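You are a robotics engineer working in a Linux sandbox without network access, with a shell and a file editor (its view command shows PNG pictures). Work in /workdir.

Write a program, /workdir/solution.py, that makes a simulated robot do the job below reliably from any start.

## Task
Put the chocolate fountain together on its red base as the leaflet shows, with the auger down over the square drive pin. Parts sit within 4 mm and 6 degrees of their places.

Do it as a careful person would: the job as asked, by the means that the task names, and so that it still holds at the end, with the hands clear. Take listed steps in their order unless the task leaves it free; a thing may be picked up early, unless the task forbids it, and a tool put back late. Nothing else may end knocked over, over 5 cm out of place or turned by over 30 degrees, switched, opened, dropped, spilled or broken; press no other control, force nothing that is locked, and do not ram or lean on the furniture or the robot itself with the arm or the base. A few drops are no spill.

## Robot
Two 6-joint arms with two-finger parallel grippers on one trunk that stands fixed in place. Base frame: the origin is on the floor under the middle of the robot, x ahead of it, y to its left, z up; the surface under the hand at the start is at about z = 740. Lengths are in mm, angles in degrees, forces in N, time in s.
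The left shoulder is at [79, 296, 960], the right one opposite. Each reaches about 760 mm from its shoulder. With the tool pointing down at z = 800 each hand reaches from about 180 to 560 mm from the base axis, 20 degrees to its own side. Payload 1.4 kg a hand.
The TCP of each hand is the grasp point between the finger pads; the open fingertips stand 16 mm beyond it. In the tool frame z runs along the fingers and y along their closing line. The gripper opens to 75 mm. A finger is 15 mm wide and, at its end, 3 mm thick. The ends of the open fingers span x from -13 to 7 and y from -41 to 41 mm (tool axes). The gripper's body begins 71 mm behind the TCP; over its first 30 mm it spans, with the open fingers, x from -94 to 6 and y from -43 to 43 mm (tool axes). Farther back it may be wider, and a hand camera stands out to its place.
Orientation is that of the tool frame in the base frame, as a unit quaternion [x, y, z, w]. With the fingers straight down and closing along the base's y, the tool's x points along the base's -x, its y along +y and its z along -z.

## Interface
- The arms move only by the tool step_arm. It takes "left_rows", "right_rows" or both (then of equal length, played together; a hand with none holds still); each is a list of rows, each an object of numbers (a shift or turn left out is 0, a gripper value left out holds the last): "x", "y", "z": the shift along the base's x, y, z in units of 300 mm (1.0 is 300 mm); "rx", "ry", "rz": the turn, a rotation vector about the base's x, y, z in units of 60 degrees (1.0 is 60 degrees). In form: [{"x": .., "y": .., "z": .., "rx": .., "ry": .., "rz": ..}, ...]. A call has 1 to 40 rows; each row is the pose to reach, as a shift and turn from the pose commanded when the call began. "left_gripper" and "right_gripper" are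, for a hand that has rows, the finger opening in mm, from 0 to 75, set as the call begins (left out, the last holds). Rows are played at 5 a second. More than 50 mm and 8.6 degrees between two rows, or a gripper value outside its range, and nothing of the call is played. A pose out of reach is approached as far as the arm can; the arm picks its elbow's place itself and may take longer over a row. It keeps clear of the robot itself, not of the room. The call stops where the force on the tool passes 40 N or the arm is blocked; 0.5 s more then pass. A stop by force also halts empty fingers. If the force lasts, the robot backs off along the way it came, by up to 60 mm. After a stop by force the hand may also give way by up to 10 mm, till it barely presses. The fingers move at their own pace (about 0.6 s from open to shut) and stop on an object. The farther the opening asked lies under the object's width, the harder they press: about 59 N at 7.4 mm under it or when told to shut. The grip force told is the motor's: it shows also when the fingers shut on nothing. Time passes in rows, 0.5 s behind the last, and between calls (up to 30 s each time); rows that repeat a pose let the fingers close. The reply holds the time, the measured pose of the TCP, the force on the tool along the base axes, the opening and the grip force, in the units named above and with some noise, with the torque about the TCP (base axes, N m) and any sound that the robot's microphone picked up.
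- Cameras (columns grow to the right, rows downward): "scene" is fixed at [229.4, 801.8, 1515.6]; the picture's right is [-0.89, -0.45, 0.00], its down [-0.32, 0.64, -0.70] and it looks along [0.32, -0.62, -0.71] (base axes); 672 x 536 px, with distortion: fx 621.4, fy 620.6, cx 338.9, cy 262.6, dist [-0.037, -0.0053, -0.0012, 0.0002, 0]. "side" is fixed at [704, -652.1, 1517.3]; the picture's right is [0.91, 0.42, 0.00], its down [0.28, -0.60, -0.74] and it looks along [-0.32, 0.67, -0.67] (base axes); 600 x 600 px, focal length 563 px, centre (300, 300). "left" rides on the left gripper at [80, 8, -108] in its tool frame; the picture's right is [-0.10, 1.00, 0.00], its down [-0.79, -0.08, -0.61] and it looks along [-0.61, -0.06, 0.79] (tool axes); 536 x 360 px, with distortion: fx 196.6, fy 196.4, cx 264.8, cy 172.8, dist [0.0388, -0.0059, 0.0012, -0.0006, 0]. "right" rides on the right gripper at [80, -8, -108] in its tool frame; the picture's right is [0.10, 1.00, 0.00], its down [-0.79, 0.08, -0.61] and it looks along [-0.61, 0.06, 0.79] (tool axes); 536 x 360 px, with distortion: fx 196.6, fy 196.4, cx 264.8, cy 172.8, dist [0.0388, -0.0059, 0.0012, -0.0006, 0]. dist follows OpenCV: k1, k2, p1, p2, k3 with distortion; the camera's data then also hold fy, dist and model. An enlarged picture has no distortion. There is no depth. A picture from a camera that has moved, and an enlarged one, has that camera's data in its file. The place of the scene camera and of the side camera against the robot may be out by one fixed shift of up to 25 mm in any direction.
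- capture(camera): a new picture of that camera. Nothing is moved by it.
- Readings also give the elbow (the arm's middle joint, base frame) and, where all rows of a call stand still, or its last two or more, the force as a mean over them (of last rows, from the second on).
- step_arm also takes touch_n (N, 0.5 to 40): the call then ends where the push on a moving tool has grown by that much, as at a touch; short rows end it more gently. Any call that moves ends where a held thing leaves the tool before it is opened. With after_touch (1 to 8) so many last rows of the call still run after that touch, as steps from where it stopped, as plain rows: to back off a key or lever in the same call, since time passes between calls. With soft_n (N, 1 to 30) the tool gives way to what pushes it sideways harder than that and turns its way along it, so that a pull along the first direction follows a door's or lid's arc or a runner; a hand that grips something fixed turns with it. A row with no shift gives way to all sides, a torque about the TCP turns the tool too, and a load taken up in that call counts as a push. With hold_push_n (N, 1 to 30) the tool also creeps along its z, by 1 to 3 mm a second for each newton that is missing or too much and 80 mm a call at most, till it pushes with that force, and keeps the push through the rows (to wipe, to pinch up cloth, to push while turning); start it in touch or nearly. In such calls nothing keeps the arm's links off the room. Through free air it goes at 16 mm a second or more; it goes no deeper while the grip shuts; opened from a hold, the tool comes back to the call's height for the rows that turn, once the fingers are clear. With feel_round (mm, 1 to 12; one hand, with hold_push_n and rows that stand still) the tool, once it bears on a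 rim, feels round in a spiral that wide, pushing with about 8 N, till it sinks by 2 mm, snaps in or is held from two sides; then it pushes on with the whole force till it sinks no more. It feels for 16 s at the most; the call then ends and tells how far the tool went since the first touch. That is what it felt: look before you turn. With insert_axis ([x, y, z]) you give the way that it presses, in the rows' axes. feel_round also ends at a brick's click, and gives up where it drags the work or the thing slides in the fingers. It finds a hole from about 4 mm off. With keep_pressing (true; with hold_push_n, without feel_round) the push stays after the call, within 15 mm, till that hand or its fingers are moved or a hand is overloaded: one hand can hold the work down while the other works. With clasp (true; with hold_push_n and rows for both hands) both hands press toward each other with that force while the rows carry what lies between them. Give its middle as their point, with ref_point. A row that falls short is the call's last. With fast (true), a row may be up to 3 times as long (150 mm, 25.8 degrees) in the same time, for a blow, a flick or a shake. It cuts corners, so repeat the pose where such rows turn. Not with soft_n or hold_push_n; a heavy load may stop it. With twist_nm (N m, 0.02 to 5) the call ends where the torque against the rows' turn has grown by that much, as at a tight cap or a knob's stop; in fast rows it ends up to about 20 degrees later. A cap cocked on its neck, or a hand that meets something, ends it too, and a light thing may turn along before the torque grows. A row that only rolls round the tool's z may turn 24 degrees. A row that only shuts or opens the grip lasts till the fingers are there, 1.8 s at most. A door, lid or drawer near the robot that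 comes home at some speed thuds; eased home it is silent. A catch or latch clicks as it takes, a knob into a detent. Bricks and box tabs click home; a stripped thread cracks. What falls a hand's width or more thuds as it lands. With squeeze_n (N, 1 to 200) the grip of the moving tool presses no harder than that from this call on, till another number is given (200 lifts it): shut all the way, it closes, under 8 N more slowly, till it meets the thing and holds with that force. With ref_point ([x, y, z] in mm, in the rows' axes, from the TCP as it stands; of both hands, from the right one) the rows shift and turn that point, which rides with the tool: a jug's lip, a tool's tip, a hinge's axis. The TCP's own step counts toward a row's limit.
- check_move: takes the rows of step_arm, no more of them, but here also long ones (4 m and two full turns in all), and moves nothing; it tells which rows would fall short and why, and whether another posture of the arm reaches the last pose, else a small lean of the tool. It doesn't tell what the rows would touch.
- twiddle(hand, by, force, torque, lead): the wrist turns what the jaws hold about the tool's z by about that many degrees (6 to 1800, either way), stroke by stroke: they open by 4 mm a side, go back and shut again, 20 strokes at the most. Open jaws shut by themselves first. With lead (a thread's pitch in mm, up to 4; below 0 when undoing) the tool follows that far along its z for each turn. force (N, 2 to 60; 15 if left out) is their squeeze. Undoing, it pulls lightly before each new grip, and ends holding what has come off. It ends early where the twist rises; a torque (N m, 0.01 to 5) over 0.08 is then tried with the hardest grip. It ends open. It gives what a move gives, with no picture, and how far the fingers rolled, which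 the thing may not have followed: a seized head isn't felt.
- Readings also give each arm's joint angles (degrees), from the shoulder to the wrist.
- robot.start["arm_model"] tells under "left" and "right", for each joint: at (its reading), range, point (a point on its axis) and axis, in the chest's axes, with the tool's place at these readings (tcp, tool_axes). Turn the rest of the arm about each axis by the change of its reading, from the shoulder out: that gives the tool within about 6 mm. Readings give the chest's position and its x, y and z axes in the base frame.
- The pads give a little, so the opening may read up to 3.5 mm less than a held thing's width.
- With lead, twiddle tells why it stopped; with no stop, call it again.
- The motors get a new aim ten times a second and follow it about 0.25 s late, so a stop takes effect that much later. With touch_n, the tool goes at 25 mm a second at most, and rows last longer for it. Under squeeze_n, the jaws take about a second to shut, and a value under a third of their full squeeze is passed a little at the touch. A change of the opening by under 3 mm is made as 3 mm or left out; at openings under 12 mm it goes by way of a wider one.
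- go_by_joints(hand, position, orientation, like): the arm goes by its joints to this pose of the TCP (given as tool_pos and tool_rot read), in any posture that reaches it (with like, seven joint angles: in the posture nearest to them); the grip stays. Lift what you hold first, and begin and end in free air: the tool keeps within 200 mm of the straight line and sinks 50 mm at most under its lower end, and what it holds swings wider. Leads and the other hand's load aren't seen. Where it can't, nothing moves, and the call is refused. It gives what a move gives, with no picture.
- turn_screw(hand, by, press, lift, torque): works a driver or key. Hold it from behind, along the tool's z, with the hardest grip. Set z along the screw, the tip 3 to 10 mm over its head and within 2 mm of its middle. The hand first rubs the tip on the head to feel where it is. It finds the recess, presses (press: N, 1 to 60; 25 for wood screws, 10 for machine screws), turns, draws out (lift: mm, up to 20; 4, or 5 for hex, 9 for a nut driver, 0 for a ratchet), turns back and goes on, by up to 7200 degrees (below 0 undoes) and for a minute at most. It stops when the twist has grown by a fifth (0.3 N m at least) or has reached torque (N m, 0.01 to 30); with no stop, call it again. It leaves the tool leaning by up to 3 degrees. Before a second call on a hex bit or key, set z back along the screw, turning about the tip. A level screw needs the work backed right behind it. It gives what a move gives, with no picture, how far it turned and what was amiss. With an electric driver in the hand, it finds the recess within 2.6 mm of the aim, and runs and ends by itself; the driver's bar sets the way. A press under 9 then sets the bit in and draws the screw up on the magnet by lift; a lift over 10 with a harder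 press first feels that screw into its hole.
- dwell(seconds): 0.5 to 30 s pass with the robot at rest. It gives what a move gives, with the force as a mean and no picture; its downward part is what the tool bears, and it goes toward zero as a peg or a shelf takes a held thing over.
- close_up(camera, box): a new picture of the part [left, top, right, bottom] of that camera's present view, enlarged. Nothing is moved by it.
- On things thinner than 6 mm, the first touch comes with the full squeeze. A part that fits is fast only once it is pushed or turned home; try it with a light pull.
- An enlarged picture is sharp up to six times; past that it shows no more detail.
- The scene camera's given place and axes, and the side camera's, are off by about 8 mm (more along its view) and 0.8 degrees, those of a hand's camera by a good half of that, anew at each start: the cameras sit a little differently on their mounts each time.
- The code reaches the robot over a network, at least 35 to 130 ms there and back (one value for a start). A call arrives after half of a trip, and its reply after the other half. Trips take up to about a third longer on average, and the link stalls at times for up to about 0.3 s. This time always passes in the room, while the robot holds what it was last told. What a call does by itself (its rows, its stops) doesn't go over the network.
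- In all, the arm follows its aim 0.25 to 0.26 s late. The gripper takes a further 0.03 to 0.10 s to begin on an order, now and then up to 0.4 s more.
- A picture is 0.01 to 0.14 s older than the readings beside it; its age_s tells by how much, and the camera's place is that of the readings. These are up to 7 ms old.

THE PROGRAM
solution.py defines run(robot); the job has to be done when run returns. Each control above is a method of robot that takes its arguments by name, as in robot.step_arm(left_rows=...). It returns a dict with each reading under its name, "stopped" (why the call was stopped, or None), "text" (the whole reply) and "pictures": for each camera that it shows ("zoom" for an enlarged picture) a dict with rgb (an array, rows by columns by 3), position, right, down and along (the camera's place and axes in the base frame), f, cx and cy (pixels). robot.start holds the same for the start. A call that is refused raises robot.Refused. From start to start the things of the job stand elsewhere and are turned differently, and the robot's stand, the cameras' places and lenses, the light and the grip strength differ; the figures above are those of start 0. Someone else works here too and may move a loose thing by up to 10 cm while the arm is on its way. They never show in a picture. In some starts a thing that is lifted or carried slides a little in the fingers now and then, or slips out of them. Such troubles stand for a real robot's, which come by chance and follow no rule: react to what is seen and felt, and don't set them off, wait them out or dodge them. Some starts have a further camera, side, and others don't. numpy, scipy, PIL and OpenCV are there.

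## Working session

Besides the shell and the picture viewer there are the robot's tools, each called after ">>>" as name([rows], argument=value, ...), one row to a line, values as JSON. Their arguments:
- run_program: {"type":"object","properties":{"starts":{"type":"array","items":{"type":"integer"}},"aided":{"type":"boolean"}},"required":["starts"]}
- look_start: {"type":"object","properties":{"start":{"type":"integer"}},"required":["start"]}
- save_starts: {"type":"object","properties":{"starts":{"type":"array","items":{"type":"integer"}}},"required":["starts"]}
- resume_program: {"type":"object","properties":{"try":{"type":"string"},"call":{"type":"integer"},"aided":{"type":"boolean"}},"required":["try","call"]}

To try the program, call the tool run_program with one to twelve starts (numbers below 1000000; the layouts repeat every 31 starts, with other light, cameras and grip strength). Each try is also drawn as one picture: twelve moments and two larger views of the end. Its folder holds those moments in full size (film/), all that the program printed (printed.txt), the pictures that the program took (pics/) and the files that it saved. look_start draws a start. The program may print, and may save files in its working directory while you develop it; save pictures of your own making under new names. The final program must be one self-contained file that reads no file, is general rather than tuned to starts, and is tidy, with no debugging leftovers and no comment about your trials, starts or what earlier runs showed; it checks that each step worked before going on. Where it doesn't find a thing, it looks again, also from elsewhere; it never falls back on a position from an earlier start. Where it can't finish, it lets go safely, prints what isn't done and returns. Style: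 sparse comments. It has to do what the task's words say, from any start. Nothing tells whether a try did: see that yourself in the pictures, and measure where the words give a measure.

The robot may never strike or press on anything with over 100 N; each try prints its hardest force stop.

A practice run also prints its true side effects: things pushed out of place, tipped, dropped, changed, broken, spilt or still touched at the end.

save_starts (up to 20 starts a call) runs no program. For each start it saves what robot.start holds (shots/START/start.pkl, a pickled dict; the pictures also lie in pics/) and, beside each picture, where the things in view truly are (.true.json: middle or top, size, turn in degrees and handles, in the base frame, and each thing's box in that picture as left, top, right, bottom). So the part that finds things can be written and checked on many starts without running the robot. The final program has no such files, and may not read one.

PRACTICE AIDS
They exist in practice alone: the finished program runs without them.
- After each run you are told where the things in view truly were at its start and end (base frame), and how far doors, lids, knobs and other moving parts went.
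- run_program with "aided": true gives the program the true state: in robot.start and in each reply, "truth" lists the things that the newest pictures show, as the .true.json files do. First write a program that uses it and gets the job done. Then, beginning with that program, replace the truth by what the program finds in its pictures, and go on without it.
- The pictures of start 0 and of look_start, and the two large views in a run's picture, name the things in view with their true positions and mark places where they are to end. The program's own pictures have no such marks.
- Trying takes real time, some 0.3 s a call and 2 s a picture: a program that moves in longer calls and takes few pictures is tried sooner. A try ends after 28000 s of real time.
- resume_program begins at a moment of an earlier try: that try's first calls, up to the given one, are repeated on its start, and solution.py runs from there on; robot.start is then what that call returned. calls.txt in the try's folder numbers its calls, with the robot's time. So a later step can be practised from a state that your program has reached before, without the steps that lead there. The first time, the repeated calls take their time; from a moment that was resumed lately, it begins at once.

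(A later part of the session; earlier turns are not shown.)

```bash
cd /workdir; cat dev/p5_plan.py
```

```text
# ---------------------------------------------------------------- planning

# tips: height of the fingertips on the part; width: across the grip; tilts: least, best and most tilt of the hand;
# support: what it sits on; seat, mouth, over: height of its foot above the table when it sits, when the close fit
# begins, and when it just clears the fountain
Part = namedtuple('Part', 'tips width tilts support seat mouth over')
PARTS = {
    'bowl': Part(5.8, 28, (15, 30, 40), 'base', 70, 92, 110),
    'auger': Part(62, 26, (45, 55, 88), 'pin', 92, 110, 110),
    'long tube': Part(67, 36, (45, 52, 80), 'bowl', 74, 92, 238),
    'large tier': Part(28, 44, (40, 50, 60), 'long tube', 114, 155.4, 238),
    'short tube': Part(46, 36, (35, 48, 70), 'long tube', 165, 179, 238),
    'small tier': Part(24, 44, (30, 45, 60), 'short tube', 189, 221.2, 241),
    'crown': Part(12, 56, (30, 45, 55), 'short tube', 229, 241, 241),
}
# for a part that can topple: the tilt at which it lies, and two holds on it (height on its axis, width there), with
# the hand's camera towards its foot and towards its top
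TOPPLED = {
    'auger': (90, (4, 17), (10, 17)),
    'long tube': (86.2, (80, 36), (38, 36)),
    'short tube': (90, (60, 36), (8, 44)),
    'crown': (74.7, (26, 56), (4, 44)),
}
TIP, PAD = np.array([6.5, 0, 16]), np.array([0, 0, 10])
# where the hand starts from: so far back, up, and back along its fingers
WAYS_IN = np.array([(60, 50, 0), (25, 70, 0), (80, 20, 0)])
WAYS_DOWN = np.array([(0, 0, 75)])
HOVER = 35
SPINS = np.arange(0, 360, 5) * DEG
Plan = namedtuple('Plan', 'score hand grip way opening width rescue', defaults=(None,) * 6)


class Space:
    """What one arm has to keep clear of. Tool poses are true ones; error leads from the read pose to them.

    Up to the height unknown above the table, there may be things whose places aren't known.
    tried: the tool poses of the grips so far.
    """

    def __init__(self, hand, error, things, others=None, unknown=0, tried=()):
        self.hand, self.things, self.others, self.unknown, self.tried = hand, things, others, unknown, tried
        self.undo = inverse(error)

    def among(self, things):
        other = copy.copy(self)
        other.things = things
        return other

    def without(self, *names):
        return self.among({name: T for name, T in self.things.items() if name not in names})

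    def gap(self, balls, table=True):
        centres, radii = balls[..., :3], balls[..., 3]
        low = centres[..., 2] - radii - TABLE_Z * table
        gaps = np.maximum(low - self.unknown * (centres[..., 0] > 150), np.minimum(low, 16)) + radii
        for solid in STAND:
            gaps = np.minimum(gaps, solid.distance(centres))
        for name, T in self.things.items():
            local = (centres - T[:3, 3]) @ T[:3, :3]
            gaps = np.minimum(gaps, SOLIDS[name].distance(local))
            if name == 'leaflet':
                gaps = np.minimum(gaps, 110 - local[..., 0])
        if self.others is not None:
            apart = cdist(centres.reshape(-1, 3), self.others[:, :3]) - self.others[:, 3]
            gaps = np.minimum(gaps, apart.min(1).reshape(gaps.shape) - 15)
        return (gaps - radii).min(-1)

    def posture(self, T):
        return Posture(self.hand, T @ self.undo)

    def balls(self, T, extra=None):
        balls = hand_balls(self.hand) if extra is None else np.vstack([hand_balls(self.hand), extra])
        posture = self.posture(T)
        arm = carry_balls(frame(t=carry(T, WRIST[None])[..., 0, :] - posture.wrist), posture.balls())
        return np.concatenate([carry_balls(T, balls), arm], -2)

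    def check(self, T, extra=None):
        """The least gap to anything, and the joints' room to their limits in degrees."""
        return self.gap(self.balls(T, extra)), self.posture(T).slack / DEG


def about_z(angles):
    angles = np.asarray(angles)
    return Rotation.from_rotvec(angles.reshape(-1, 1) * UP).as_matrix().reshape(angles.shape + (3, 3))


def toppled(T):
    return T[2, 2] < 0.7


def resting(name, degrees):
    """The part on the table with its top tilted that far towards x, and its middle over the origin."""
    (r, z), tilt = SOLIDS[name].line.T, degrees * DEG
    return frame(turn([0, tilt, 0]), [-SHAPES[name].middle[2] * np.sin(tilt), 0, max(r * np.sin(tilt) - z * np.cos(tilt))])


def grips(name, spins, tilts, span=38):
    """Tool poses in the part's frame, with its axis across the ends of the finger pads.

    On the auger the pads cover that span, with a turn of the flight in its middle, so that three turns bear.
    """
    R = aim(spins, tilts)
    tip, ahead = R @ TIP, np.cross(R[..., 1], UP)
    beyond, height = np.interp(tilts, [0, 45 * DEG], [-5, 2.5]), PARTS[name].tips
    if name == 'auger':
        sunk = np.maximum(span * (1.25 * np.sin(tilts) - np.cos(tilts)) - 17, 4)
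        beyond, flight = sunk * np.sin(tilts), Auger.FIRST + Auger.PITCH * (spins / (2 * np.pi) + 0.25)
        height = height + (flight - height - sunk * np.cos(tilts) - span / 2) % (Auger.PITCH / 2)
    return frame(R, (height - tip[..., 2])[..., None] * UP + (beyond - dot(tip, ahead))[..., None] * ahead)


def backed_off(T, way):
    back, up, along = way
    return moved(T, up * UP - back * unit(np.cross(T[..., :3, 1], UP)) - along * T[..., :3, 2])


def comfort(gap, slack):
    """Zero for a roomy pose, lower for a tight one, minus infinity for one that can't be had."""
    score = -(np.maximum(28 - gap, 0) / 10) ** 2 - (np.maximum(20 - slack, 0) / 10) ** 2
    return np.where((gap > 6) & (slack > 1), score, -np.inf)


def strain(space, T):
    angles = space.posture(T).angles
    return (angles[..., 4] / (35 * DEG)) ** 2 + (angles[..., 5] / (90 * DEG)) ** 2


def seat_scores(space, foot, rise, T):
    """Rates tool poses T that hold a part at foot, for the way down by rise and the retreat."""
    scores = np.full(T.shape[:-2], -np.inf)
    keep = space.posture(T).slack > 0
    if keep.any():
        T = T[keep]
        poses = np.stack([T, moved(T, UP * rise / 2), moved(T, UP * rise), backed_off(T, WAYS_IN[1])])
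        gap, slack = space.check(poses)
        under = [name for name, pose in space.things.items() if length(pose[:2, 3] - foot[:2]) < 15]
        gap = np.minimum(gap, space.without(*under).gap(carry_balls(poses, finger_balls(WIDE_OPEN)), False))
        scores[keep] = comfort(gap.min(0), slack.min(0)) - strain(space, T)
    return scores


def grip_scores(space, name, T, ways, opening):
    """Rates tool poses T that grip the part, for each of the ways there."""
    scores, fingers = np.full(T.shape[:-2] + (len(ways),), -np.inf), finger_balls(opening)
    lowest = carry(T, np.vstack(on_both_fingers(FINGER_EDGE, opening)))[..., 2].min(-1)
    keep = (space.posture(T).slack > 0) & (lowest > TABLE_Z + 0.5)
    T = T[keep]
    stale = sum(2 * np.exp(-(length(turn_vector(T[:, :3, :3] @ old[:3, :3].T)) / (12 * DEG)) ** 2
                           - (length(T[:, :3, 3] - old[:3, 3]) / 30) ** 2) for old in space.tried if keep.any())
    for k, way in enumerate(ways if keep.any() else ()):
        poses = np.stack([T, moved(T, HOVER * UP), backed_off(T, way / 2), backed_off(T, way)])
        gap, slack = space.check(poses)
        gap = np.minimum(gap, space.without(name).gap(carry_balls(poses, fingers), False) + 3)
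        gap[-1] = np.minimum(gap[-1], space.gap(carry_balls(poses[-1], fingers)) + 5)
        scores[keep, k] = comfort(gap.min(0), slack.min(0)) - strain(space, T) - stale - 0.2 * k
    return scores


class Grips:
    """Grips that one hand might take on a part where it is, with their scores. The rows differ in spin."""
    SPINS = np.arange(0, 360, 7.5)[:, None] * DEG

    def __init__(self, space, name, options, costs, width, rescue=False):
        self.space, self.options, pose = space.without(name), options, space.things[name]
        self.ways, opening = (WAYS_DOWN, min(width + 16, WIDE_OPEN)) if toppled(pose) else (WAYS_IN, WIDE_OPEN)
        self.plan = Plan(-np.inf, space.hand, None, None, opening, width, rescue)
        self.scores = grip_scores(space, name, pose @ options, self.ways, opening) - costs[:, None]

    @classmethod
    def usual(cls, space, name, least_tilt):
        _, best, most = PARTS[name].tilts
        tilts, spans = np.array(list(itertools.product(range(least_tilt, most + 1, 4),
                                                       (38, 31, 25) if name == 'auger' else (38,)))).T
        costs = ((tilts - best) / 25) ** 2 + ((38 - spans) / 5) ** 2
        return cls(space, name, grips(name, cls.SPINS, tilts * DEG, spans), costs, PARTS[name].width)

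    @classmethod
    def makeshift(cls, space, name, reverse):
        """Grips that are only good for laying a toppled part down elsewhere."""
        (height, width), tilts = TOPPLED[name][1 + reverse], np.arange(50, 123, 6)
        R = turn([np.pi * reverse, 0, 0]) @ aim(cls.SPINS, tilts * DEG)
        return cls(space, name, frame(R, height * UP - R @ PAD), ((tilts - 90) / 40) ** 2, width, True)

    def best(self, rate):
        """The best of them, with the scores that rate gives for the other end of the carry."""
        if not np.isfinite(self.scores).any():
            return self.plan
        scores = self.scores + rate()[..., None]
        i, j, k = np.unravel_index(scores.argmax(), scores.shape)
        return self.plan._replace(score=scores.max(), grip=self.options[i, j], way=self.ways[k])

    def to_stand(self, foot, rise):
        return self.best(lambda: seat_scores(self.space, foot, rise, moved(self.options[::2], foot)).max(0))

    def to_pin(self, foot, rise):
        quarters = self.space.things.get('pin', np.eye(4))[:3, :3] @ about_z(np.arange(4) * np.pi / 2)
        return self.best(lambda: np.max([seat_scores(self.space, foot, rise, frame(R, foot) @ self.options)
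                                         for R in quarters], 0))

    def to_lay(self, beds, onward):
        return self.best(lambda: np.minimum(seat_scores(self.space, ORIGIN, HOVER, beds[:, None] @ self.options[0]),
                                            onward[:, None]).max(0))


def best_plan(plans):
    return max(plans, key=lambda plan: plan.score, default=Plan(-np.inf))


def plan_fitting(spaces, things, name):
    """The best hand and grip to take the part to the fountain, once those before it are there."""
    part, base = PARTS[name], things['base'][:3, 3]
    earlier = itertools.takewhile(lambda other: other != name, PARTS)
    things = {**things, **{other: frame(t=base + UP * PARTS[other].seat) for other in earlier}}
    carry_to = Grips.to_pin if name == 'auger' else Grips.to_stand
    return best_plan(carry_to(Grips.usual(space.among(things), name, part.tilts[0]), base + UP * part.seat,
                              part.over - part.seat + HOVER) for space in spaces)


def table_grid(corners):
    grid = np.array(box(np.arange(200, 800, 40), np.arange(-350, 650, 40), [TABLE_Z]))
    sides = ConvexHull(corners).equations
    grid = grid[(grid[:, :2] @ sides[:, :2].T + sides[:, 2]).max(1) < 0]
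    return np.vstack([grid, np.c_[corners, np.full(len(corners), TABLE_Z)]])


def room_scores(space, name, poses):
    gaps = space.without(name).gap(carry_balls(poses, SOLIDS[name].balls()), False)
    return np.where(gaps > 18, -(np.maximum(45 - gaps, 0) / 15) ** 2, -np.inf)


def free_spots(spaces, things, name, corners):
    """Free places on the table between the corners, with scores for their room and for fitting the part from there."""
    grid, spots = table_grid(corners), []
    for spot, room in zip(grid, room_scores(spaces[0].among(things), name, frame(t=grid))):
        if np.isfinite(room):
            onward = plan_fitting(spaces, {**things, name: frame(t=spot)}, name).score if 'base' in things else 0
            spots.append((spot, max(onward, -30) + room))
    return spots


def free_beds(spaces, name, corners):
    """The best poses to lay the part in, and their scores for room and for taking the usual grip there."""
    beds = (frame(about_z(SPINS[::3]), table_grid(corners)[:, None]) @ resting(name, TOPPLED[name][0])).reshape(-1, 4, 4)
    tools = beds @ grips(name, np.zeros(1), np.full(1, min(57, PARTS[name].tilts[2]) * DEG))
    scores = room_scores(spaces[0], name, beds) + np.max(
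        [grip_scores(space.without(name), name, tools, WAYS_DOWN, PARTS[name].width + 16)[:, 0] for space in spaces], 0)
    best = np.argsort(-scores)[:250]
    return beds[best], scores[best]


def plan_relay(spaces, things, name, spots):
    """The best grip to move the part to one of the spots. Its score is that of the harder of the two carries."""
    best = Plan(-np.inf)
    options = [Grips.usual(space.among(things), name, 45 if name == 'auger' else 14) for space in spaces]
    for spot, onward in sorted(spots, key=lambda s: -s[1]):
        for option in options if onward > best.score else ():
            plan = option.to_stand(spot, HOVER)
            best = best_plan([best, plan._replace(score=min(plan.score, onward))])
    return best


def plan_rescue(spaces, name, corners):
    """The best grip to lay a toppled part down where it can be gripped as usual."""
    beds = free_beds(spaces, name, corners)
    return best_plan(Grips.makeshift(space, name, reverse).to_lay(*beds) for space in spaces for reverse in (0, 1))


def sweep(hand, start, goal, pace):
    """Poses from start to goal, swinging round the arm's first joint."""
    a, b = bearing_from(MOUNT[hand], np.array([start, goal])[:, :3, 3])
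    A, B = (frame(turn(-UP * angle)) @ moved(T, -MOUNT[hand]) for angle, T in ((a, start), (b, goal)))
    shift, twist = B[:3, 3] - A[:3, 3], turn_vector(B[:3, :3] @ A[:3, :3].T)
    far = np.hypot(length(shift), (b - a) * max(A[0, 3], B[0, 3]))
    count = int(max(far / pace, (abs(b - a) + length(twist)) / (5.5 * DEG))) + 1
    share = np.arange(1, count + 1)[:, None] / count
    return frame(about_z(a + share[:, 0] * (b - a)), MOUNT[hand]) @ frame(
        Rotation.from_rotvec(share * twist).as_matrix() @ A[:3, :3], A[:3, 3] + share * shift)


def waypoints(hand, ends):
    """Tool poses above the two ends and nearer to the arm, then some strewn round the ends at random."""
    bearings, radii = bearing_from(MOUNT[hand], ends[:, :3, 3]), length((ends[:, :3, 3] - MOUNT[hand])[:, :2])
    axes, heights = about_z(-bearings) @ ends[:, :3, :3], ends[:, 2, 3] - MOUNT[hand][2]
    poses = [frame(turn(UP * bearings[k]), MOUNT[hand]) @ frame(axes[posed], [reach, 0, heights.max() + rise])
             for k in (0, 1) for posed in (k, 1 - k) for rise in (0, 45, 90, 140, 200, 270)
             for reach in {radii[k], max(radii.min() - 90, 260), max(radii.min() - 200, 260)}]
    random = np.random.default_rng(0)
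    for T, size in itertools.product(ends, np.geomspace(25, 140, 60)):
        shift = random.normal(size=3) * size
        poses.append(frame(turn(random.normal(size=3) * size / 9 * DEG) @ T[:3, :3],
                           T[:3, 3] + [*shift[:2], abs(shift[2]) + size / 2]))
    return np.array(poses)


def plan_route(space, start, goal, extra, pace):
    """A short and roomy way between two tool poses, or None. Legs are checked once a shortest way uses them."""
    def toll(gap, slack):
        return (np.maximum(45 - gap, 0) / 10) ** 2 + (np.maximum(10 - slack, 0) / 4) ** 2

    nodes = np.concatenate([[start, goal], waypoints(space.hand, np.array([start, goal]))])
    gaps, slacks = space.check(nodes, extra)
    keep = (gaps > 17) & (slacks > 4) | (np.arange(len(nodes)) < 2)
    nodes, gaps, slacks = nodes[keep], gaps[keep], slacks[keep]
    costs = cdist(nodes[:, :3, 3], nodes[:, :3, 3]) / pace + toll(gaps, slacks) + 2
    legs, checked = {}, np.full(costs.shape, np.inf)
    while True:
        total, before = dijkstra(costs if len(legs) < 600 else checked, indices=0, return_predecessors=True)
        if not np.isfinite(total[1]):
            return None
        way = [(before[1], 1)]
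        while way[0][0]:
            way.insert(0, (before[way[0][0]], way[0][0]))
        if all(leg in legs for leg in way):
            return np.concatenate([legs[leg] for leg in way])
        for i, j in set(way) - set(legs):
            legs[i, j] = sweep(space.hand, nodes[i], nodes[j], pace)
            gap, slack = space.check(legs[i, j], extra)
            free = gap.min() > min(17, gaps[i], gaps[j]) - 2 and slack.min() > min(3, slacks[i], slacks[j]) - 1
            costs[i, j] = checked[i, j] = len(gap) + toll(gap, slack).sum() + 2 if free else np.inf


def lookouts(space, point, distance, elevation, room):
    """Tool poses that have the point in the free half of the hand camera's picture, the best first."""
    ahead = bearing_from(MOUNT[space.hand], point)
    swing, far, pitch = (values.ravel() for values in np.meshgrid(
        np.arange(-75, 76, 15), distance * np.array([0.8, 1, 1.2, 1.45, 1.8]), elevation + np.arange(-10, 31, 10)))
    bearing = ahead + swing * DEG
    R = aim(bearing, np.maximum(70 - pitch, 8) * DEG)
    T = frame(R, point - far[:, None] * aim(bearing, (90 - pitch) * DEG)[..., 2] - R @ CAMERA_AT)
    gap, slack = space.check(T, finger_balls(WIDE_OPEN))
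    cost = (swing / 50) ** 2 + (np.log(far / distance) / 0.3) ** 2 + ((pitch - elevation) / 20) ** 2
    return [T[k] for k in np.argsort(cost) if gap[k] > room and slack[k] > 8]
```

```bash
cd /workdir; cat dev/p6_cell.py
```

```text
# ---------------------------------------------------------------- seeing

class Trouble(Exception):
    """A step didn't work out. weight: how much it counts towards giving up."""

    def __init__(self, what, weight=1):
        super().__init__(what)
        self.weight = weight


LOOSE = ('base', 'leaflet', 'bowl', 'large tier', 'small tier', 'peg block', 'auger', 'long tube', 'short tube', 'crown')
# a ring on the top face (radius, height) and the range of its redness
PAINT = {'base': (42, 70, 0.3, 1.0), 'peg block': (24, 12, 0.08, 0.35)}
LEAST_SUPPORT = {'base': 0.3, 'peg block': 0.4, 'leaflet': 0.56}
ON_PEG = frame(t=12 * UP), doubt((0.7, 0.7, 0.3), (0.8, 0.8, 0))


def read_pose(reply, hand):
    return frame(Rotation.from_quat(reply[f'{hand}_tool_rot']).as_matrix(), reply[f'{hand}_tool_pos'])


def ring(radius, z, count=16):
    angles = np.arange(count) * 2 * np.pi / count
    return np.c_[radius * np.cos(angles), radius * np.sin(angles), z + 0 * angles]


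def painted(view, name, T):
    """Whether the thing's colour shows at its pose T in the camera's frame."""
    if name not in PAINT:
        return True
    radius, z, low, high = PAINT[name]
    return low < view.redness(carry(T, ring(radius, z))) < high


def on_table(name, shift, degrees):
    return doubt((shift, shift, 0.2), (0.1, 0.1, degrees * bool(SHAPES[name].period)))


def convincing(fit, share):
    """The more a fit would change, the better it has to be."""
    if fit is None:
        return False
    bold = np.clip((fit.news - 6) / 8, 0, 1)
    return fit.support > 0.36 + 0.12 * bold and share > 0.5 * bold and fit.strain < 5 and fit.count > 30


def other_hand(hand):
    return HANDS[1 - HANDS.index(hand)]


class Eyes:
    """The cameras, and what the robot believes of itself and of the things on the table."""

    def __init__(self, robot):
        self.robot, self.belief = robot, Belief()
        self.lens = {camera: View(picture) for camera, picture in robot.start['pictures'].items()}
        self.fixed = [camera for camera in self.lens if camera not in HANDS]
        self.read = {hand: read_pose(robot.start, hand) for hand in HANDS}
        self.mount, self.opening, self.held, self.last_seen = {}, {}, dict.fromkeys(HANDS), {}
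        self.known, self.missed, self.unspun = set(), set(), set()
        for camera in self.fixed:
            view = self.lens[camera]
            self.belief.put(f'{camera} camera', None, frame(view.R, view.p), doubt(19, 0.7))
        for hand, play in zip(HANDS, (2, 12)):
            self.mount[hand] = inverse(self.read[hand]) @ frame(self.lens[hand].R, self.lens[hand].p)
            self.belief.put(f'{hand} stand', None, frame(t=MOUNT[hand]), doubt((play, play, 12), 0.3))
            self.belief.put(f'{hand} joints', f'{hand} stand', np.eye(4), doubt(1.5 * DEG, 3))
            self.belief.put(hand, f'{hand} joints', np.eye(4), doubt(3, 1))
            self.belief.put(f'{hand} camera', hand, self.mount[hand], doubt(4, 0.5))
        self.take_in(robot.start)
        for hand in HANDS:
            self.belief.P = narrowed(self.belief.P, self.belief.relative(None, hand, ORIGIN)[1][:3], 10)

    def take_in(self, reply):
        for hand in HANDS:
            self.opening[hand] = reply[f'{hand}_opening']
            self.track(hand, read_pose(reply, hand))

    def track(self, hand, T):
        step = inverse(self.read[hand]) @ T
        way = length(step[:3, 3]) + 3 * length(turn_vector(step[:3, :3])) / DEG
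        self.belief.loosen(hand, doubt(0.5, 0.11) * way / 100 + doubt(0.2, 0.04) * min(way / 3, 1))
        self.read[hand] = T
        self.belief.nominal[f'{hand} joints'] = moved(T, -MOUNT[hand])
        self.belief.basis[f'{hand} joints'] = Posture(hand, T).screws()

    def pose(self, name):
        return self.belief.pose(name)

    def place(self, name):
        return self.pose(name)[:3, 3]

    def error(self, hand):
        return inverse(self.read[hand]) @ self.pose(hand)

    def balls(self, hand, extra=None):
        return Space(hand, self.error(hand), {}).balls(self.pose(hand), extra)

    def root(self, name):
        """The lowest thing of the stack that this one is part of."""
        parent = self.belief.parent.get(name)
        return self.root(parent) if parent in SHAPES else name

    def family(self, name):
        return {other for other in SHAPES if self.root(other) == name}

    def lose(self, name):
        """Counts the thing, and what stands on it, as lost."""
        self.last_seen[name] = self.place(name)
        if self.belief.parent[name] is not None:
            self.belief.put(name, None, frame(t=self.place(name)), on_table(name, 0, 0))
        self.known -= self.family(name)
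        self.missed.discard(name)

    def slide(self, hand, shift, degrees):
        """Allows for the held part to have slid between the finger pads."""
        name = self.held[hand]
        to_part = adjoint(inverse(self.belief.local(name)))
        self.belief.loosen(name, to_part @ doubt((shift, 0.4, shift), (0.6, degrees, 0.6)) @ to_part.T)

    def screens(self, camera):
        """All that may hide something from the camera, by name, in the camera's frame."""
        to_camera = inverse(self.pose(f'{camera} camera'))
        screens = {name: [(SHAPES[name], *split(to_camera @ self.pose(name)))] for name in self.known}
        screens['stand'] = [(solid, *split(to_camera)) for solid in STAND]
        for hand in HANDS:
            blocks = hand_blocks(round(self.opening[hand]))
            screens[hand] = [(block, *split(to_camera @ self.pose(hand))) for block in blocks]
            if hand != camera:
                screens[hand].append(carry_balls(to_camera, self.balls(hand)))
        return screens

    def snap(self, camera, names=()):
        """A new picture, enlarged on the named things."""
        lens, corners = self.lens[camera], []
        for name in names:
            shape = SHAPES[name]
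            T, spread = self.belief.expect(f'{camera} camera', name, shape.middle)
            points = carry(T, shape.edges(-T[:3, 3] @ T[:3, :3], 8)[0])
            margin = 3 + min(9 + 3 * np.sqrt(spread[0, 0] + spread[1, 1]), 45) * lens.f / length(points).mean()
            uv = lens.pixels(points[points[:, 2] > 15])
            corners += [uv - margin, uv + margin]
        corners = np.clip(np.vstack(corners or [[0, 0], lens.size]), 0, lens.size)
        share = max((np.ptp(corners, axis=0) / lens.size).max(), 1 / 6) if len(corners) else 1
        if share > 0.9:
            return View(self.robot.capture(camera=camera)['pictures'][camera])
        size = lens.size * share
        low = np.clip((corners.min(0) + corners.max(0) - size) / 2, 0, lens.size - size)
        return View(self.robot.close_up(camera=camera, box=np.r_[low, low + size].tolist())['pictures']['zoom'])

    def share_seen(self, camera, view, name, screens):
        shape = SHAPES[name]
        T = inverse(self.pose(f'{camera} camera')) @ self.pose(name)
        middle = T[:3, :3] @ shape.middle + T[:3, 3]
        if middle[2] < 30 or shape.size * view.f / length(middle) < 11:
            return 0.0
        points = carry(T, shape.edges(-T[:3, 3] @ T[:3, :3], shape.size / 8)[0])
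        seen = points[view.shows(points)]
        return (~hidden(seen, [s for other in screens if other != name for s in screens[other]])).sum() / len(points)

    def match(self, camera, view, name, screens, pinned=False):
        """Fits the thing's outline. pinned: its place in the picture is known better than the filter has it."""
        shape = SHAPES[name]
        T, spread = self.belief.expect(f'{camera} camera', name, shape.middle)
        if pinned:
            ray = unit(T[:3, :3] @ shape.middle + T[:3, 3])
            spread = narrowed(spread, np.pad(skew(ray), ((0, 0), (0, 3))), 2 + shape.size / 30)
        others = [s for other in screens if other != name for s in screens[other]]
        fit = locate(view, shape, *split(T), spread, others, name in self.unspun)
        if fit is not None and fit.count:
            fit.news = np.linalg.slogdet(np.eye(6) + fit.information @ spread)[1] / 2
            return fit
        return None

    def recognise(self, camera, view, name, screens, share):
        """Fits the thing where it is expected, or else where a nudge or a slide in the fingers may have put it."""
        fit, root = self.match(camera, view, name, screens), self.root(name)
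        in_hand = name == self.held.get(camera)
        if in_hand or share > 0.6 and not convincing(fit, share) and self.belief.parent[root] is None:
            before = self.belief.P.copy()
            if in_hand:
                self.slide(camera, 4, 5)
            else:
                self.belief.loosen(root, on_table(root, 6, 5))
            wider = self.match(camera, view, name, screens)
            if convincing(wider, share) and wider.support > 0.5 and (
                    fit is None or fit.strain > 3.5 or wider.support > fit.support + 0.06):
                DBG.log('WIDER', name, fit and (round(fit.support, 2), round(fit.strain, 1)), round(wider.support, 2))  #D
                return wider
            self.belief.P = before
        return fit

    def accept(self, camera, view, name, fit):
        if name in self.unspun:
            T = inverse(self.pose(f'{camera} camera')) @ self.pose(name)
            self.belief.spin(name, turn_vector(T[:3, :3].T @ fit.R)[2])
            self.unspun.discard(name)
        self.belief.fuse(f'{camera} camera', name, SHAPES[name], fit, view.f)

    def study(self, camera, view):
        """Fits all known things in the picture, the largest first. Gives those that are there."""
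        DBG.keep(self, camera, view)  #D
        if camera in HANDS:
            self.track(camera, frame(view.R, view.p) @ inverse(self.mount[camera]))
        eye, seen, absent = self.place(f'{camera} camera'), set(), set()
        for name in sorted(self.known, key=lambda n: length(self.place(n) - eye) / min(SHAPES[n].size, 100)):
            screens = self.screens(camera)
            share = self.share_seen(camera, view, name, screens)
            fit = self.recognise(camera, view, name, screens, share) if share > 0.15 else None
            if convincing(fit, share):
                self.accept(camera, view, name, fit)
                seen.add(name)
            elif fit is not None and share > 0.55 and fit.support < 0.28 and fit.count > 40:
                absent.add(name)
            fit and DBG.fit(self, camera, view, name, fit, share, name in seen)  #D
        DBG.picture(self, camera, view)  #D
        self.missed |= {self.root(name) for name in absent - set(self.held.values())}
        self.missed -= {self.root(name) for name in seen}
        return seen

    def look(self, *shots):
        """Takes and studies a picture for each (camera, names) that can show one of the names. Gives what was seen."""
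        self.take_in(self.robot.dwell(seconds=0.5))
        views = []
        for camera, names in shots:
            lens, screens = copy.copy(self.lens[camera]), self.screens(camera)
            lens.f, lens.centre, lens.size = 6 * lens.f, 6 * lens.centre, 6 * lens.size
            shown = [name for name in names if self.share_seen(camera, lens, name, screens) > 0.15]
            if shown or not names:
                views.append((camera, self.snap(camera, shown)))
        seen = set().union(*[self.study(camera, view) for camera, view in views])
        self.missed -= {self.root(name) for name in seen}
        return seen

    def calibrate_fingers(self, hand):
        """Finds how the hand's camera sits, from the fingers' outline."""
        wire, view = finger_wire(self.opening[hand]), self.snap(hand)
        T, spread = self.belief.expect(f'{hand} camera', hand, wire.middle)
        fit = locate(view, wire, *split(T), spread, [])
        DBG.log('fingers', hand, fit and round(fit.support, 2))  #D
        if fit is not None and fit.support > 0.55:
            self.belief.fuse(f'{hand} camera', hand, wire, fit, view.f)
            return True
        return False

    def vacant(self, camera, name, T):
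        """Whether the thing could stand at T and be seen there, for all that is known."""
        middle = carry(T, SHAPES[name].middle[None])
        core = 0.7 * getattr(SHAPES[name], 'radius', 35)
        if any(SOLIDS[other].distance(carry(inverse(self.pose(other)), middle))[0] < core for other in self.known):
            return False
        middle = carry(inverse(self.pose(f'{camera} camera')), middle)
        return not hidden(middle, self.screens(camera).get('leaflet', []))[0]

    def candidates(self, camera, view, name, z, near):
        """The likeliest poses of a thing that stands at height z."""
        shape, eye = SHAPES[name], self.pose(f'{camera} camera')
        step = 10.0 if name == 'leaflet' else 3.0
        xs, ys = np.arange(500 if name == 'leaflet' else 170, 980, step), np.arange(-480, 780, step)
        angles = np.arange(-30, 31, 5) * DEG if name == 'leaflet' else np.arange(6) * shape.period / 6
        turns = about_z(np.unique(angles))
        screens = [s for other, group in self.screens(camera).items() if other not in SHAPES for s in group]
        score, which = scan(view, split(eye), shape, xs, ys, z, screens, turns)
        if near is not None:
            score[np.hypot(xs[:, None] - near[0], ys - near[1]) < 130] *= 1.4
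        peaks = np.argwhere((score == cv2.dilate(score, np.ones((11, 11)))) & (score > 0.05))
        found = [(score[i, j], frame(turns[which[i, j]], [xs[i], ys[j], z])) for i, j in peaks]
        found = [(s, T) for s, T in sorted(found, key=lambda c: -c[0])[:40]
                 if self.vacant(camera, name, T) and painted(view, name, inverse(eye) @ T)]
        return [T for s, T in found[:3] if s > 0.55 * found[0][0]]

    def find(self, camera, view, name):
        """Searches the picture for a lost thing, and checks each find in an enlarged picture."""
        mark = next((rider for rider in ('bowl', 'auger') if self.belief.parent.get(rider) == name), name)
        rise, spread, finds = 0 if mark == name else self.belief.local(mark)[2, 3], on_table(name, 300, 6), []
        if 'auger' in self.family(name):
            self.unspun |= self.family(name) & {'auger', 'peg block'}
        for T in self.candidates(camera, view, mark, TABLE_Z + rise, self.last_seen.get(name)):
            self.belief.put(name, None, moved(T, -rise * UP), spread)
            close, screens = self.snap(camera, [mark]), self.screens(camera)
            DBG.keep(self, camera, close, mark)  #D
            fit = self.match(camera, close, mark, screens, True)
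            good = fit and fit.support > LEAST_SUPPORT.get(mark, 0.48) and painted(close, mark, frame(fit.R, fit.t))
            if good and self.share_seen(camera, close, mark, screens) > 0.45:
                finds.append((fit, close, T))
            DBG.log('candidate', camera, name, T[:2, 3], fit and round(fit.support, 2), good, len(finds))  #D
            fit and DBG.fit(self, camera, close, mark, fit, 1, good)  #D
            DBG.picture(self, camera, close)  #D
            if finds and finds[-1][0].support > 0.68:
                break
        if finds:
            fit, close, T = max(finds, key=lambda f: f[0].support)
            self.belief.put(name, None, moved(T, -rise * UP), spread)
            self.accept(camera, close, mark, fit)
            self.known |= self.family(name) - {'pin'}

    def find_on(self, camera, name, support, pose, spread):
        """Looks for a lost thing at one place, on top of another."""
        last = self.last_seen.get(name)
        self.belief.put(name, support, pose, spread)
        self.known.add(name)
        self.unspun |= {name} & {'auger'}
        if name not in self.look((camera, [name])):
            self.lose(name)
            self.last_seen[name] = last


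# ---------------------------------------------------------------- moving

PARKED = (45, 250)
GIVE = np.r_[3.5, 3.5, np.inf, np.array([1.3, 1.3, 2]) * DEG]


def apart(A, B):
    """The shift and the turn, along the base's axes, from pose B to pose A."""
    return np.r_[A[:3, 3] - B[:3, 3], turn_vector(A[:3, :3] @ B[:3, :3].T)]


def stepped(T, step):
    return frame(turn(step[3:]) @ T[:3, :3], T[:3, 3] + step[:3])


class Arms(Eyes):
    """Moves the arms by true poses. The joints are soft: the stretch from reading to command sets the force."""

    def __init__(self, robot):
        super().__init__(robot)
        self.command, self.rest = dict(self.read), {hand: np.zeros(6) for hand in HANDS}
        self.wanted = list(LOOSE)

    def lost(self):
        return [name for name in self.wanted if name not in self.known]

    def things(self):
        return {name: self.pose(name) for name in self.known - set(self.held.values())}

    def space(self, hand, shared=True):
        other = other_hand(hand)
        others = self.balls(other, self.load(other)) if shared else None
        return Space(hand, self.error(hand), self.things(), others, 150 * bool(self.lost()))

    def spaces(self):
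        return [self.space(hand, False) for hand in HANDS]

    def load(self, hand):
        """Balls round the fingers and what they hold, in the tool's frame."""
        balls, name = finger_balls(self.opening[hand]), self.held[hand]
        return balls if name is None else np.vstack([balls, carry_balls(self.belief.local(name), SOLIDS[name].balls())])

    def holding(self, hand, T):
        """The tool pose that brings the held part to T."""
        return T @ inverse(self.belief.local(self.held[hand]))

    def reading(self, hand, T):
        """What the motors will read with the tool truly at T."""
        guess = T @ inverse(self.error(hand))
        error = Posture(hand, guess).screws() @ self.belief.x[self.belief.slot[f'{hand} joints']]
        true = self.pose(f'{hand} stand') @ moved(guess, -MOUNT[hand]) @ frame(turn(error[3:]), error[:3])
        return T @ inverse(true @ self.belief.local(hand)) @ guess

    def stretch(self, hand):
        return apart(self.command[hand], self.read[hand])

    def play(self, hand, poses, **options):
        """Moves the hand through the poses. Gives why it was stopped, if it was."""
        poses, start, stopped = [self.reading(hand, T) for T in poses], self.read[hand], None
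        while poses and not stopped:
            batch, poses = poses[:40], poses[40:]
            steps = np.array([apart(T, start) for T in batch])
            rows = [dict(zip(('x', 'y', 'z', 'rx', 'ry', 'rz'), row))
                    for row in (steps / np.repeat([300, 60 * DEG], 3)).tolist()]
            reply = self.robot.step_arm(**{f'{hand}_rows': rows}, **options)
            self.take_in(reply)
            DBG.move(self, hand, start, batch, options, reply)  #D
            stopped = reply['stopped'] or ('out of reach' if 'out of reach' in reply['text'] else None)
            start = batch[-1]
            self.command[hand] = self.read[hand] if stopped else stepped(self.command[hand], steps[-1])
        name = self.held[hand]
        if name and (self.opening[hand] < PARTS[name].width / 2 or 'left the tool' in (stopped or '')):
            self.held[hand] = None
            self.lose(name)
            raise Trouble(f'the {name} slipped out of the {hand} hand')
        return stopped

    def shift(self, hand, goal, pace=20, **options):
        return self.play(hand, sweep(hand, self.pose(hand), goal, pace), **options)

    def steer(self, hand, goal, point=ORIGIN, within=(0.5, 1.5), tries=6, **options):
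        """In free air, corrects until the point of the tool is at its goal, level and upright within the given mm.

        The joints stick and jump, so after so many tries it settles for less and less.
        """
        for level, upright in np.outer([1] * tries + [2, 2, 2.5, 3, 3, 4, 5], within):
            now = self.pose(hand)
            miss = (carry(goal, point[None]) - carry(now, point[None]))[0]
            square = length(apart(goal, now)[3:]) < 0.5 * DEG + 0.5 * DEG * level
            if abs(miss[2]) < upright:
                if square and length(miss[:2]) < level:
                    break
                miss[2] = 0
            R = (now if square else goal)[:3, :3]
            if self.shift(hand, frame(R, carry(now, point[None])[0] + miss - R @ point), **options):
                break
        self.rest[hand] = self.stretch(hand)

    def nudge(self, hand, goal):
        """A step towards the goal for a hand that may be hemmed in: it strains only lightly sideways."""
        now, strained = self.pose(hand), self.stretch(hand) - self.rest[hand]
        return self.shift(hand, stepped(now, np.clip(strained + apart(goal, now), -GIVE, GIVE) - strained), touch_n=15)

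    def press(self, hand, depth):
        """Sets the command that far under the reading."""
        self.shift(hand, moved(self.pose(hand), -UP * (depth + self.stretch(hand)[2])))

    def hoist(self, hand, rise):
        """Lifts the hand straight up in short steps."""
        start = self.pose(hand)
        for _ in range(int(rise / 10) + 4):
            height = self.place(hand)[2] - start[2, 3]
            if height > rise - 4:
                return
            self.shift(hand, moved(start, UP * (height + 12)), 8)
        raise Trouble(f'the {hand} hand does not come up')

    def travel(self, hand, goal):
        route = plan_route(self.space(hand), self.pose(hand), goal, self.load(hand), 22 if self.held[hand] else 32)
        if route is None:
            raise Trouble(f'no free way for the {hand} arm')
        DBG.route(self, hand, route)  #D
        stopped = self.play(hand, route)
        if stopped:
            raise Trouble(f'the {hand} arm was stopped: {stopped}')
        if length(self.stretch(hand)[:3]) > 15:
            self.command[hand] = self.read[hand]

    def grip(self, hand, opening):
        self.play(hand, [self.pose(hand)] * 5, **{f'{hand}_gripper': float(min(opening, WIDE_OPEN))})

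    def park(self, hand, bearing=PARKED[0], reach=PARKED[1]):
        bearing *= DEG * SIDE[hand]
        goal = frame(aim(bearing, 35 * DEG), MOUNT[hand] + [reach * np.cos(bearing), reach * np.sin(bearing), 70])
        if length(goal[:3, 3] - self.place(hand)) > 30:
            self.travel(hand, goal)

    def withdraw(self, hand):
        """Takes the hand out of any tight spot: straight up with a part, open and backwards without."""
        if not self.held[hand] and self.opening[hand] < WIDE_OPEN - 5:
            self.grip(hand, WIDE_OPEN)
        ways = [(0, 24)] if self.held[hand] else [(back / 2, up / 2) for back, up in sorted(WAYS_IN)]
        for _ in range(9):
            poses = np.array([backed_off(self.pose(hand), *way) for way in [(0, 0)] + ways])
            gaps, slacks = self.space(hand).check(poses, self.load(hand))
            scores = np.where(slacks > 0, np.minimum(gaps, 16), -np.inf)[1:]
            if gaps[0] > 17 or scores.max() < min(gaps[0] - 2, 6) and not self.held[hand] or np.isinf(scores.max()):
                return
            if self.held[hand]:
                self.hoist(hand, 24)
            elif self.shift(hand, poses[1 + scores.argmax()], touch_n=20):
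                return

    def view_from(self, hand, point, distance, elevation, room=40, skip=0, busy=np.zeros((0, 4))):
        """Brings the hand's camera to bear on the point, clear of the busy balls. Gives whether there was a way."""
        def in_sight(T):
            eye = carry(T, CAMERA_AT[None])[0]
            screens = [carry_balls(frame(t=-eye), np.vstack([self.balls(other_hand(hand)), busy]))]
            screens += [(SHAPES[name], *split(moved(self.pose(name), -eye))) for name in self.known & {'leaflet'}]
            return hidden(point + np.array(box((-25, 25), (-25, 25), (-25, 25))) - eye, screens).mean() < 0.2

        space = self.space(hand)
        space.others = np.vstack([space.others, busy])
        poses = [T for T in lookouts(space, point, distance, elevation, room) if in_sight(T)]
        for T in (poses[skip:] + poses[:skip])[:4]:
            if plan_route(self.space(hand), self.pose(hand), T, self.load(hand), 32) is not None:
                self.travel(hand, T)
                return True
        return False
```

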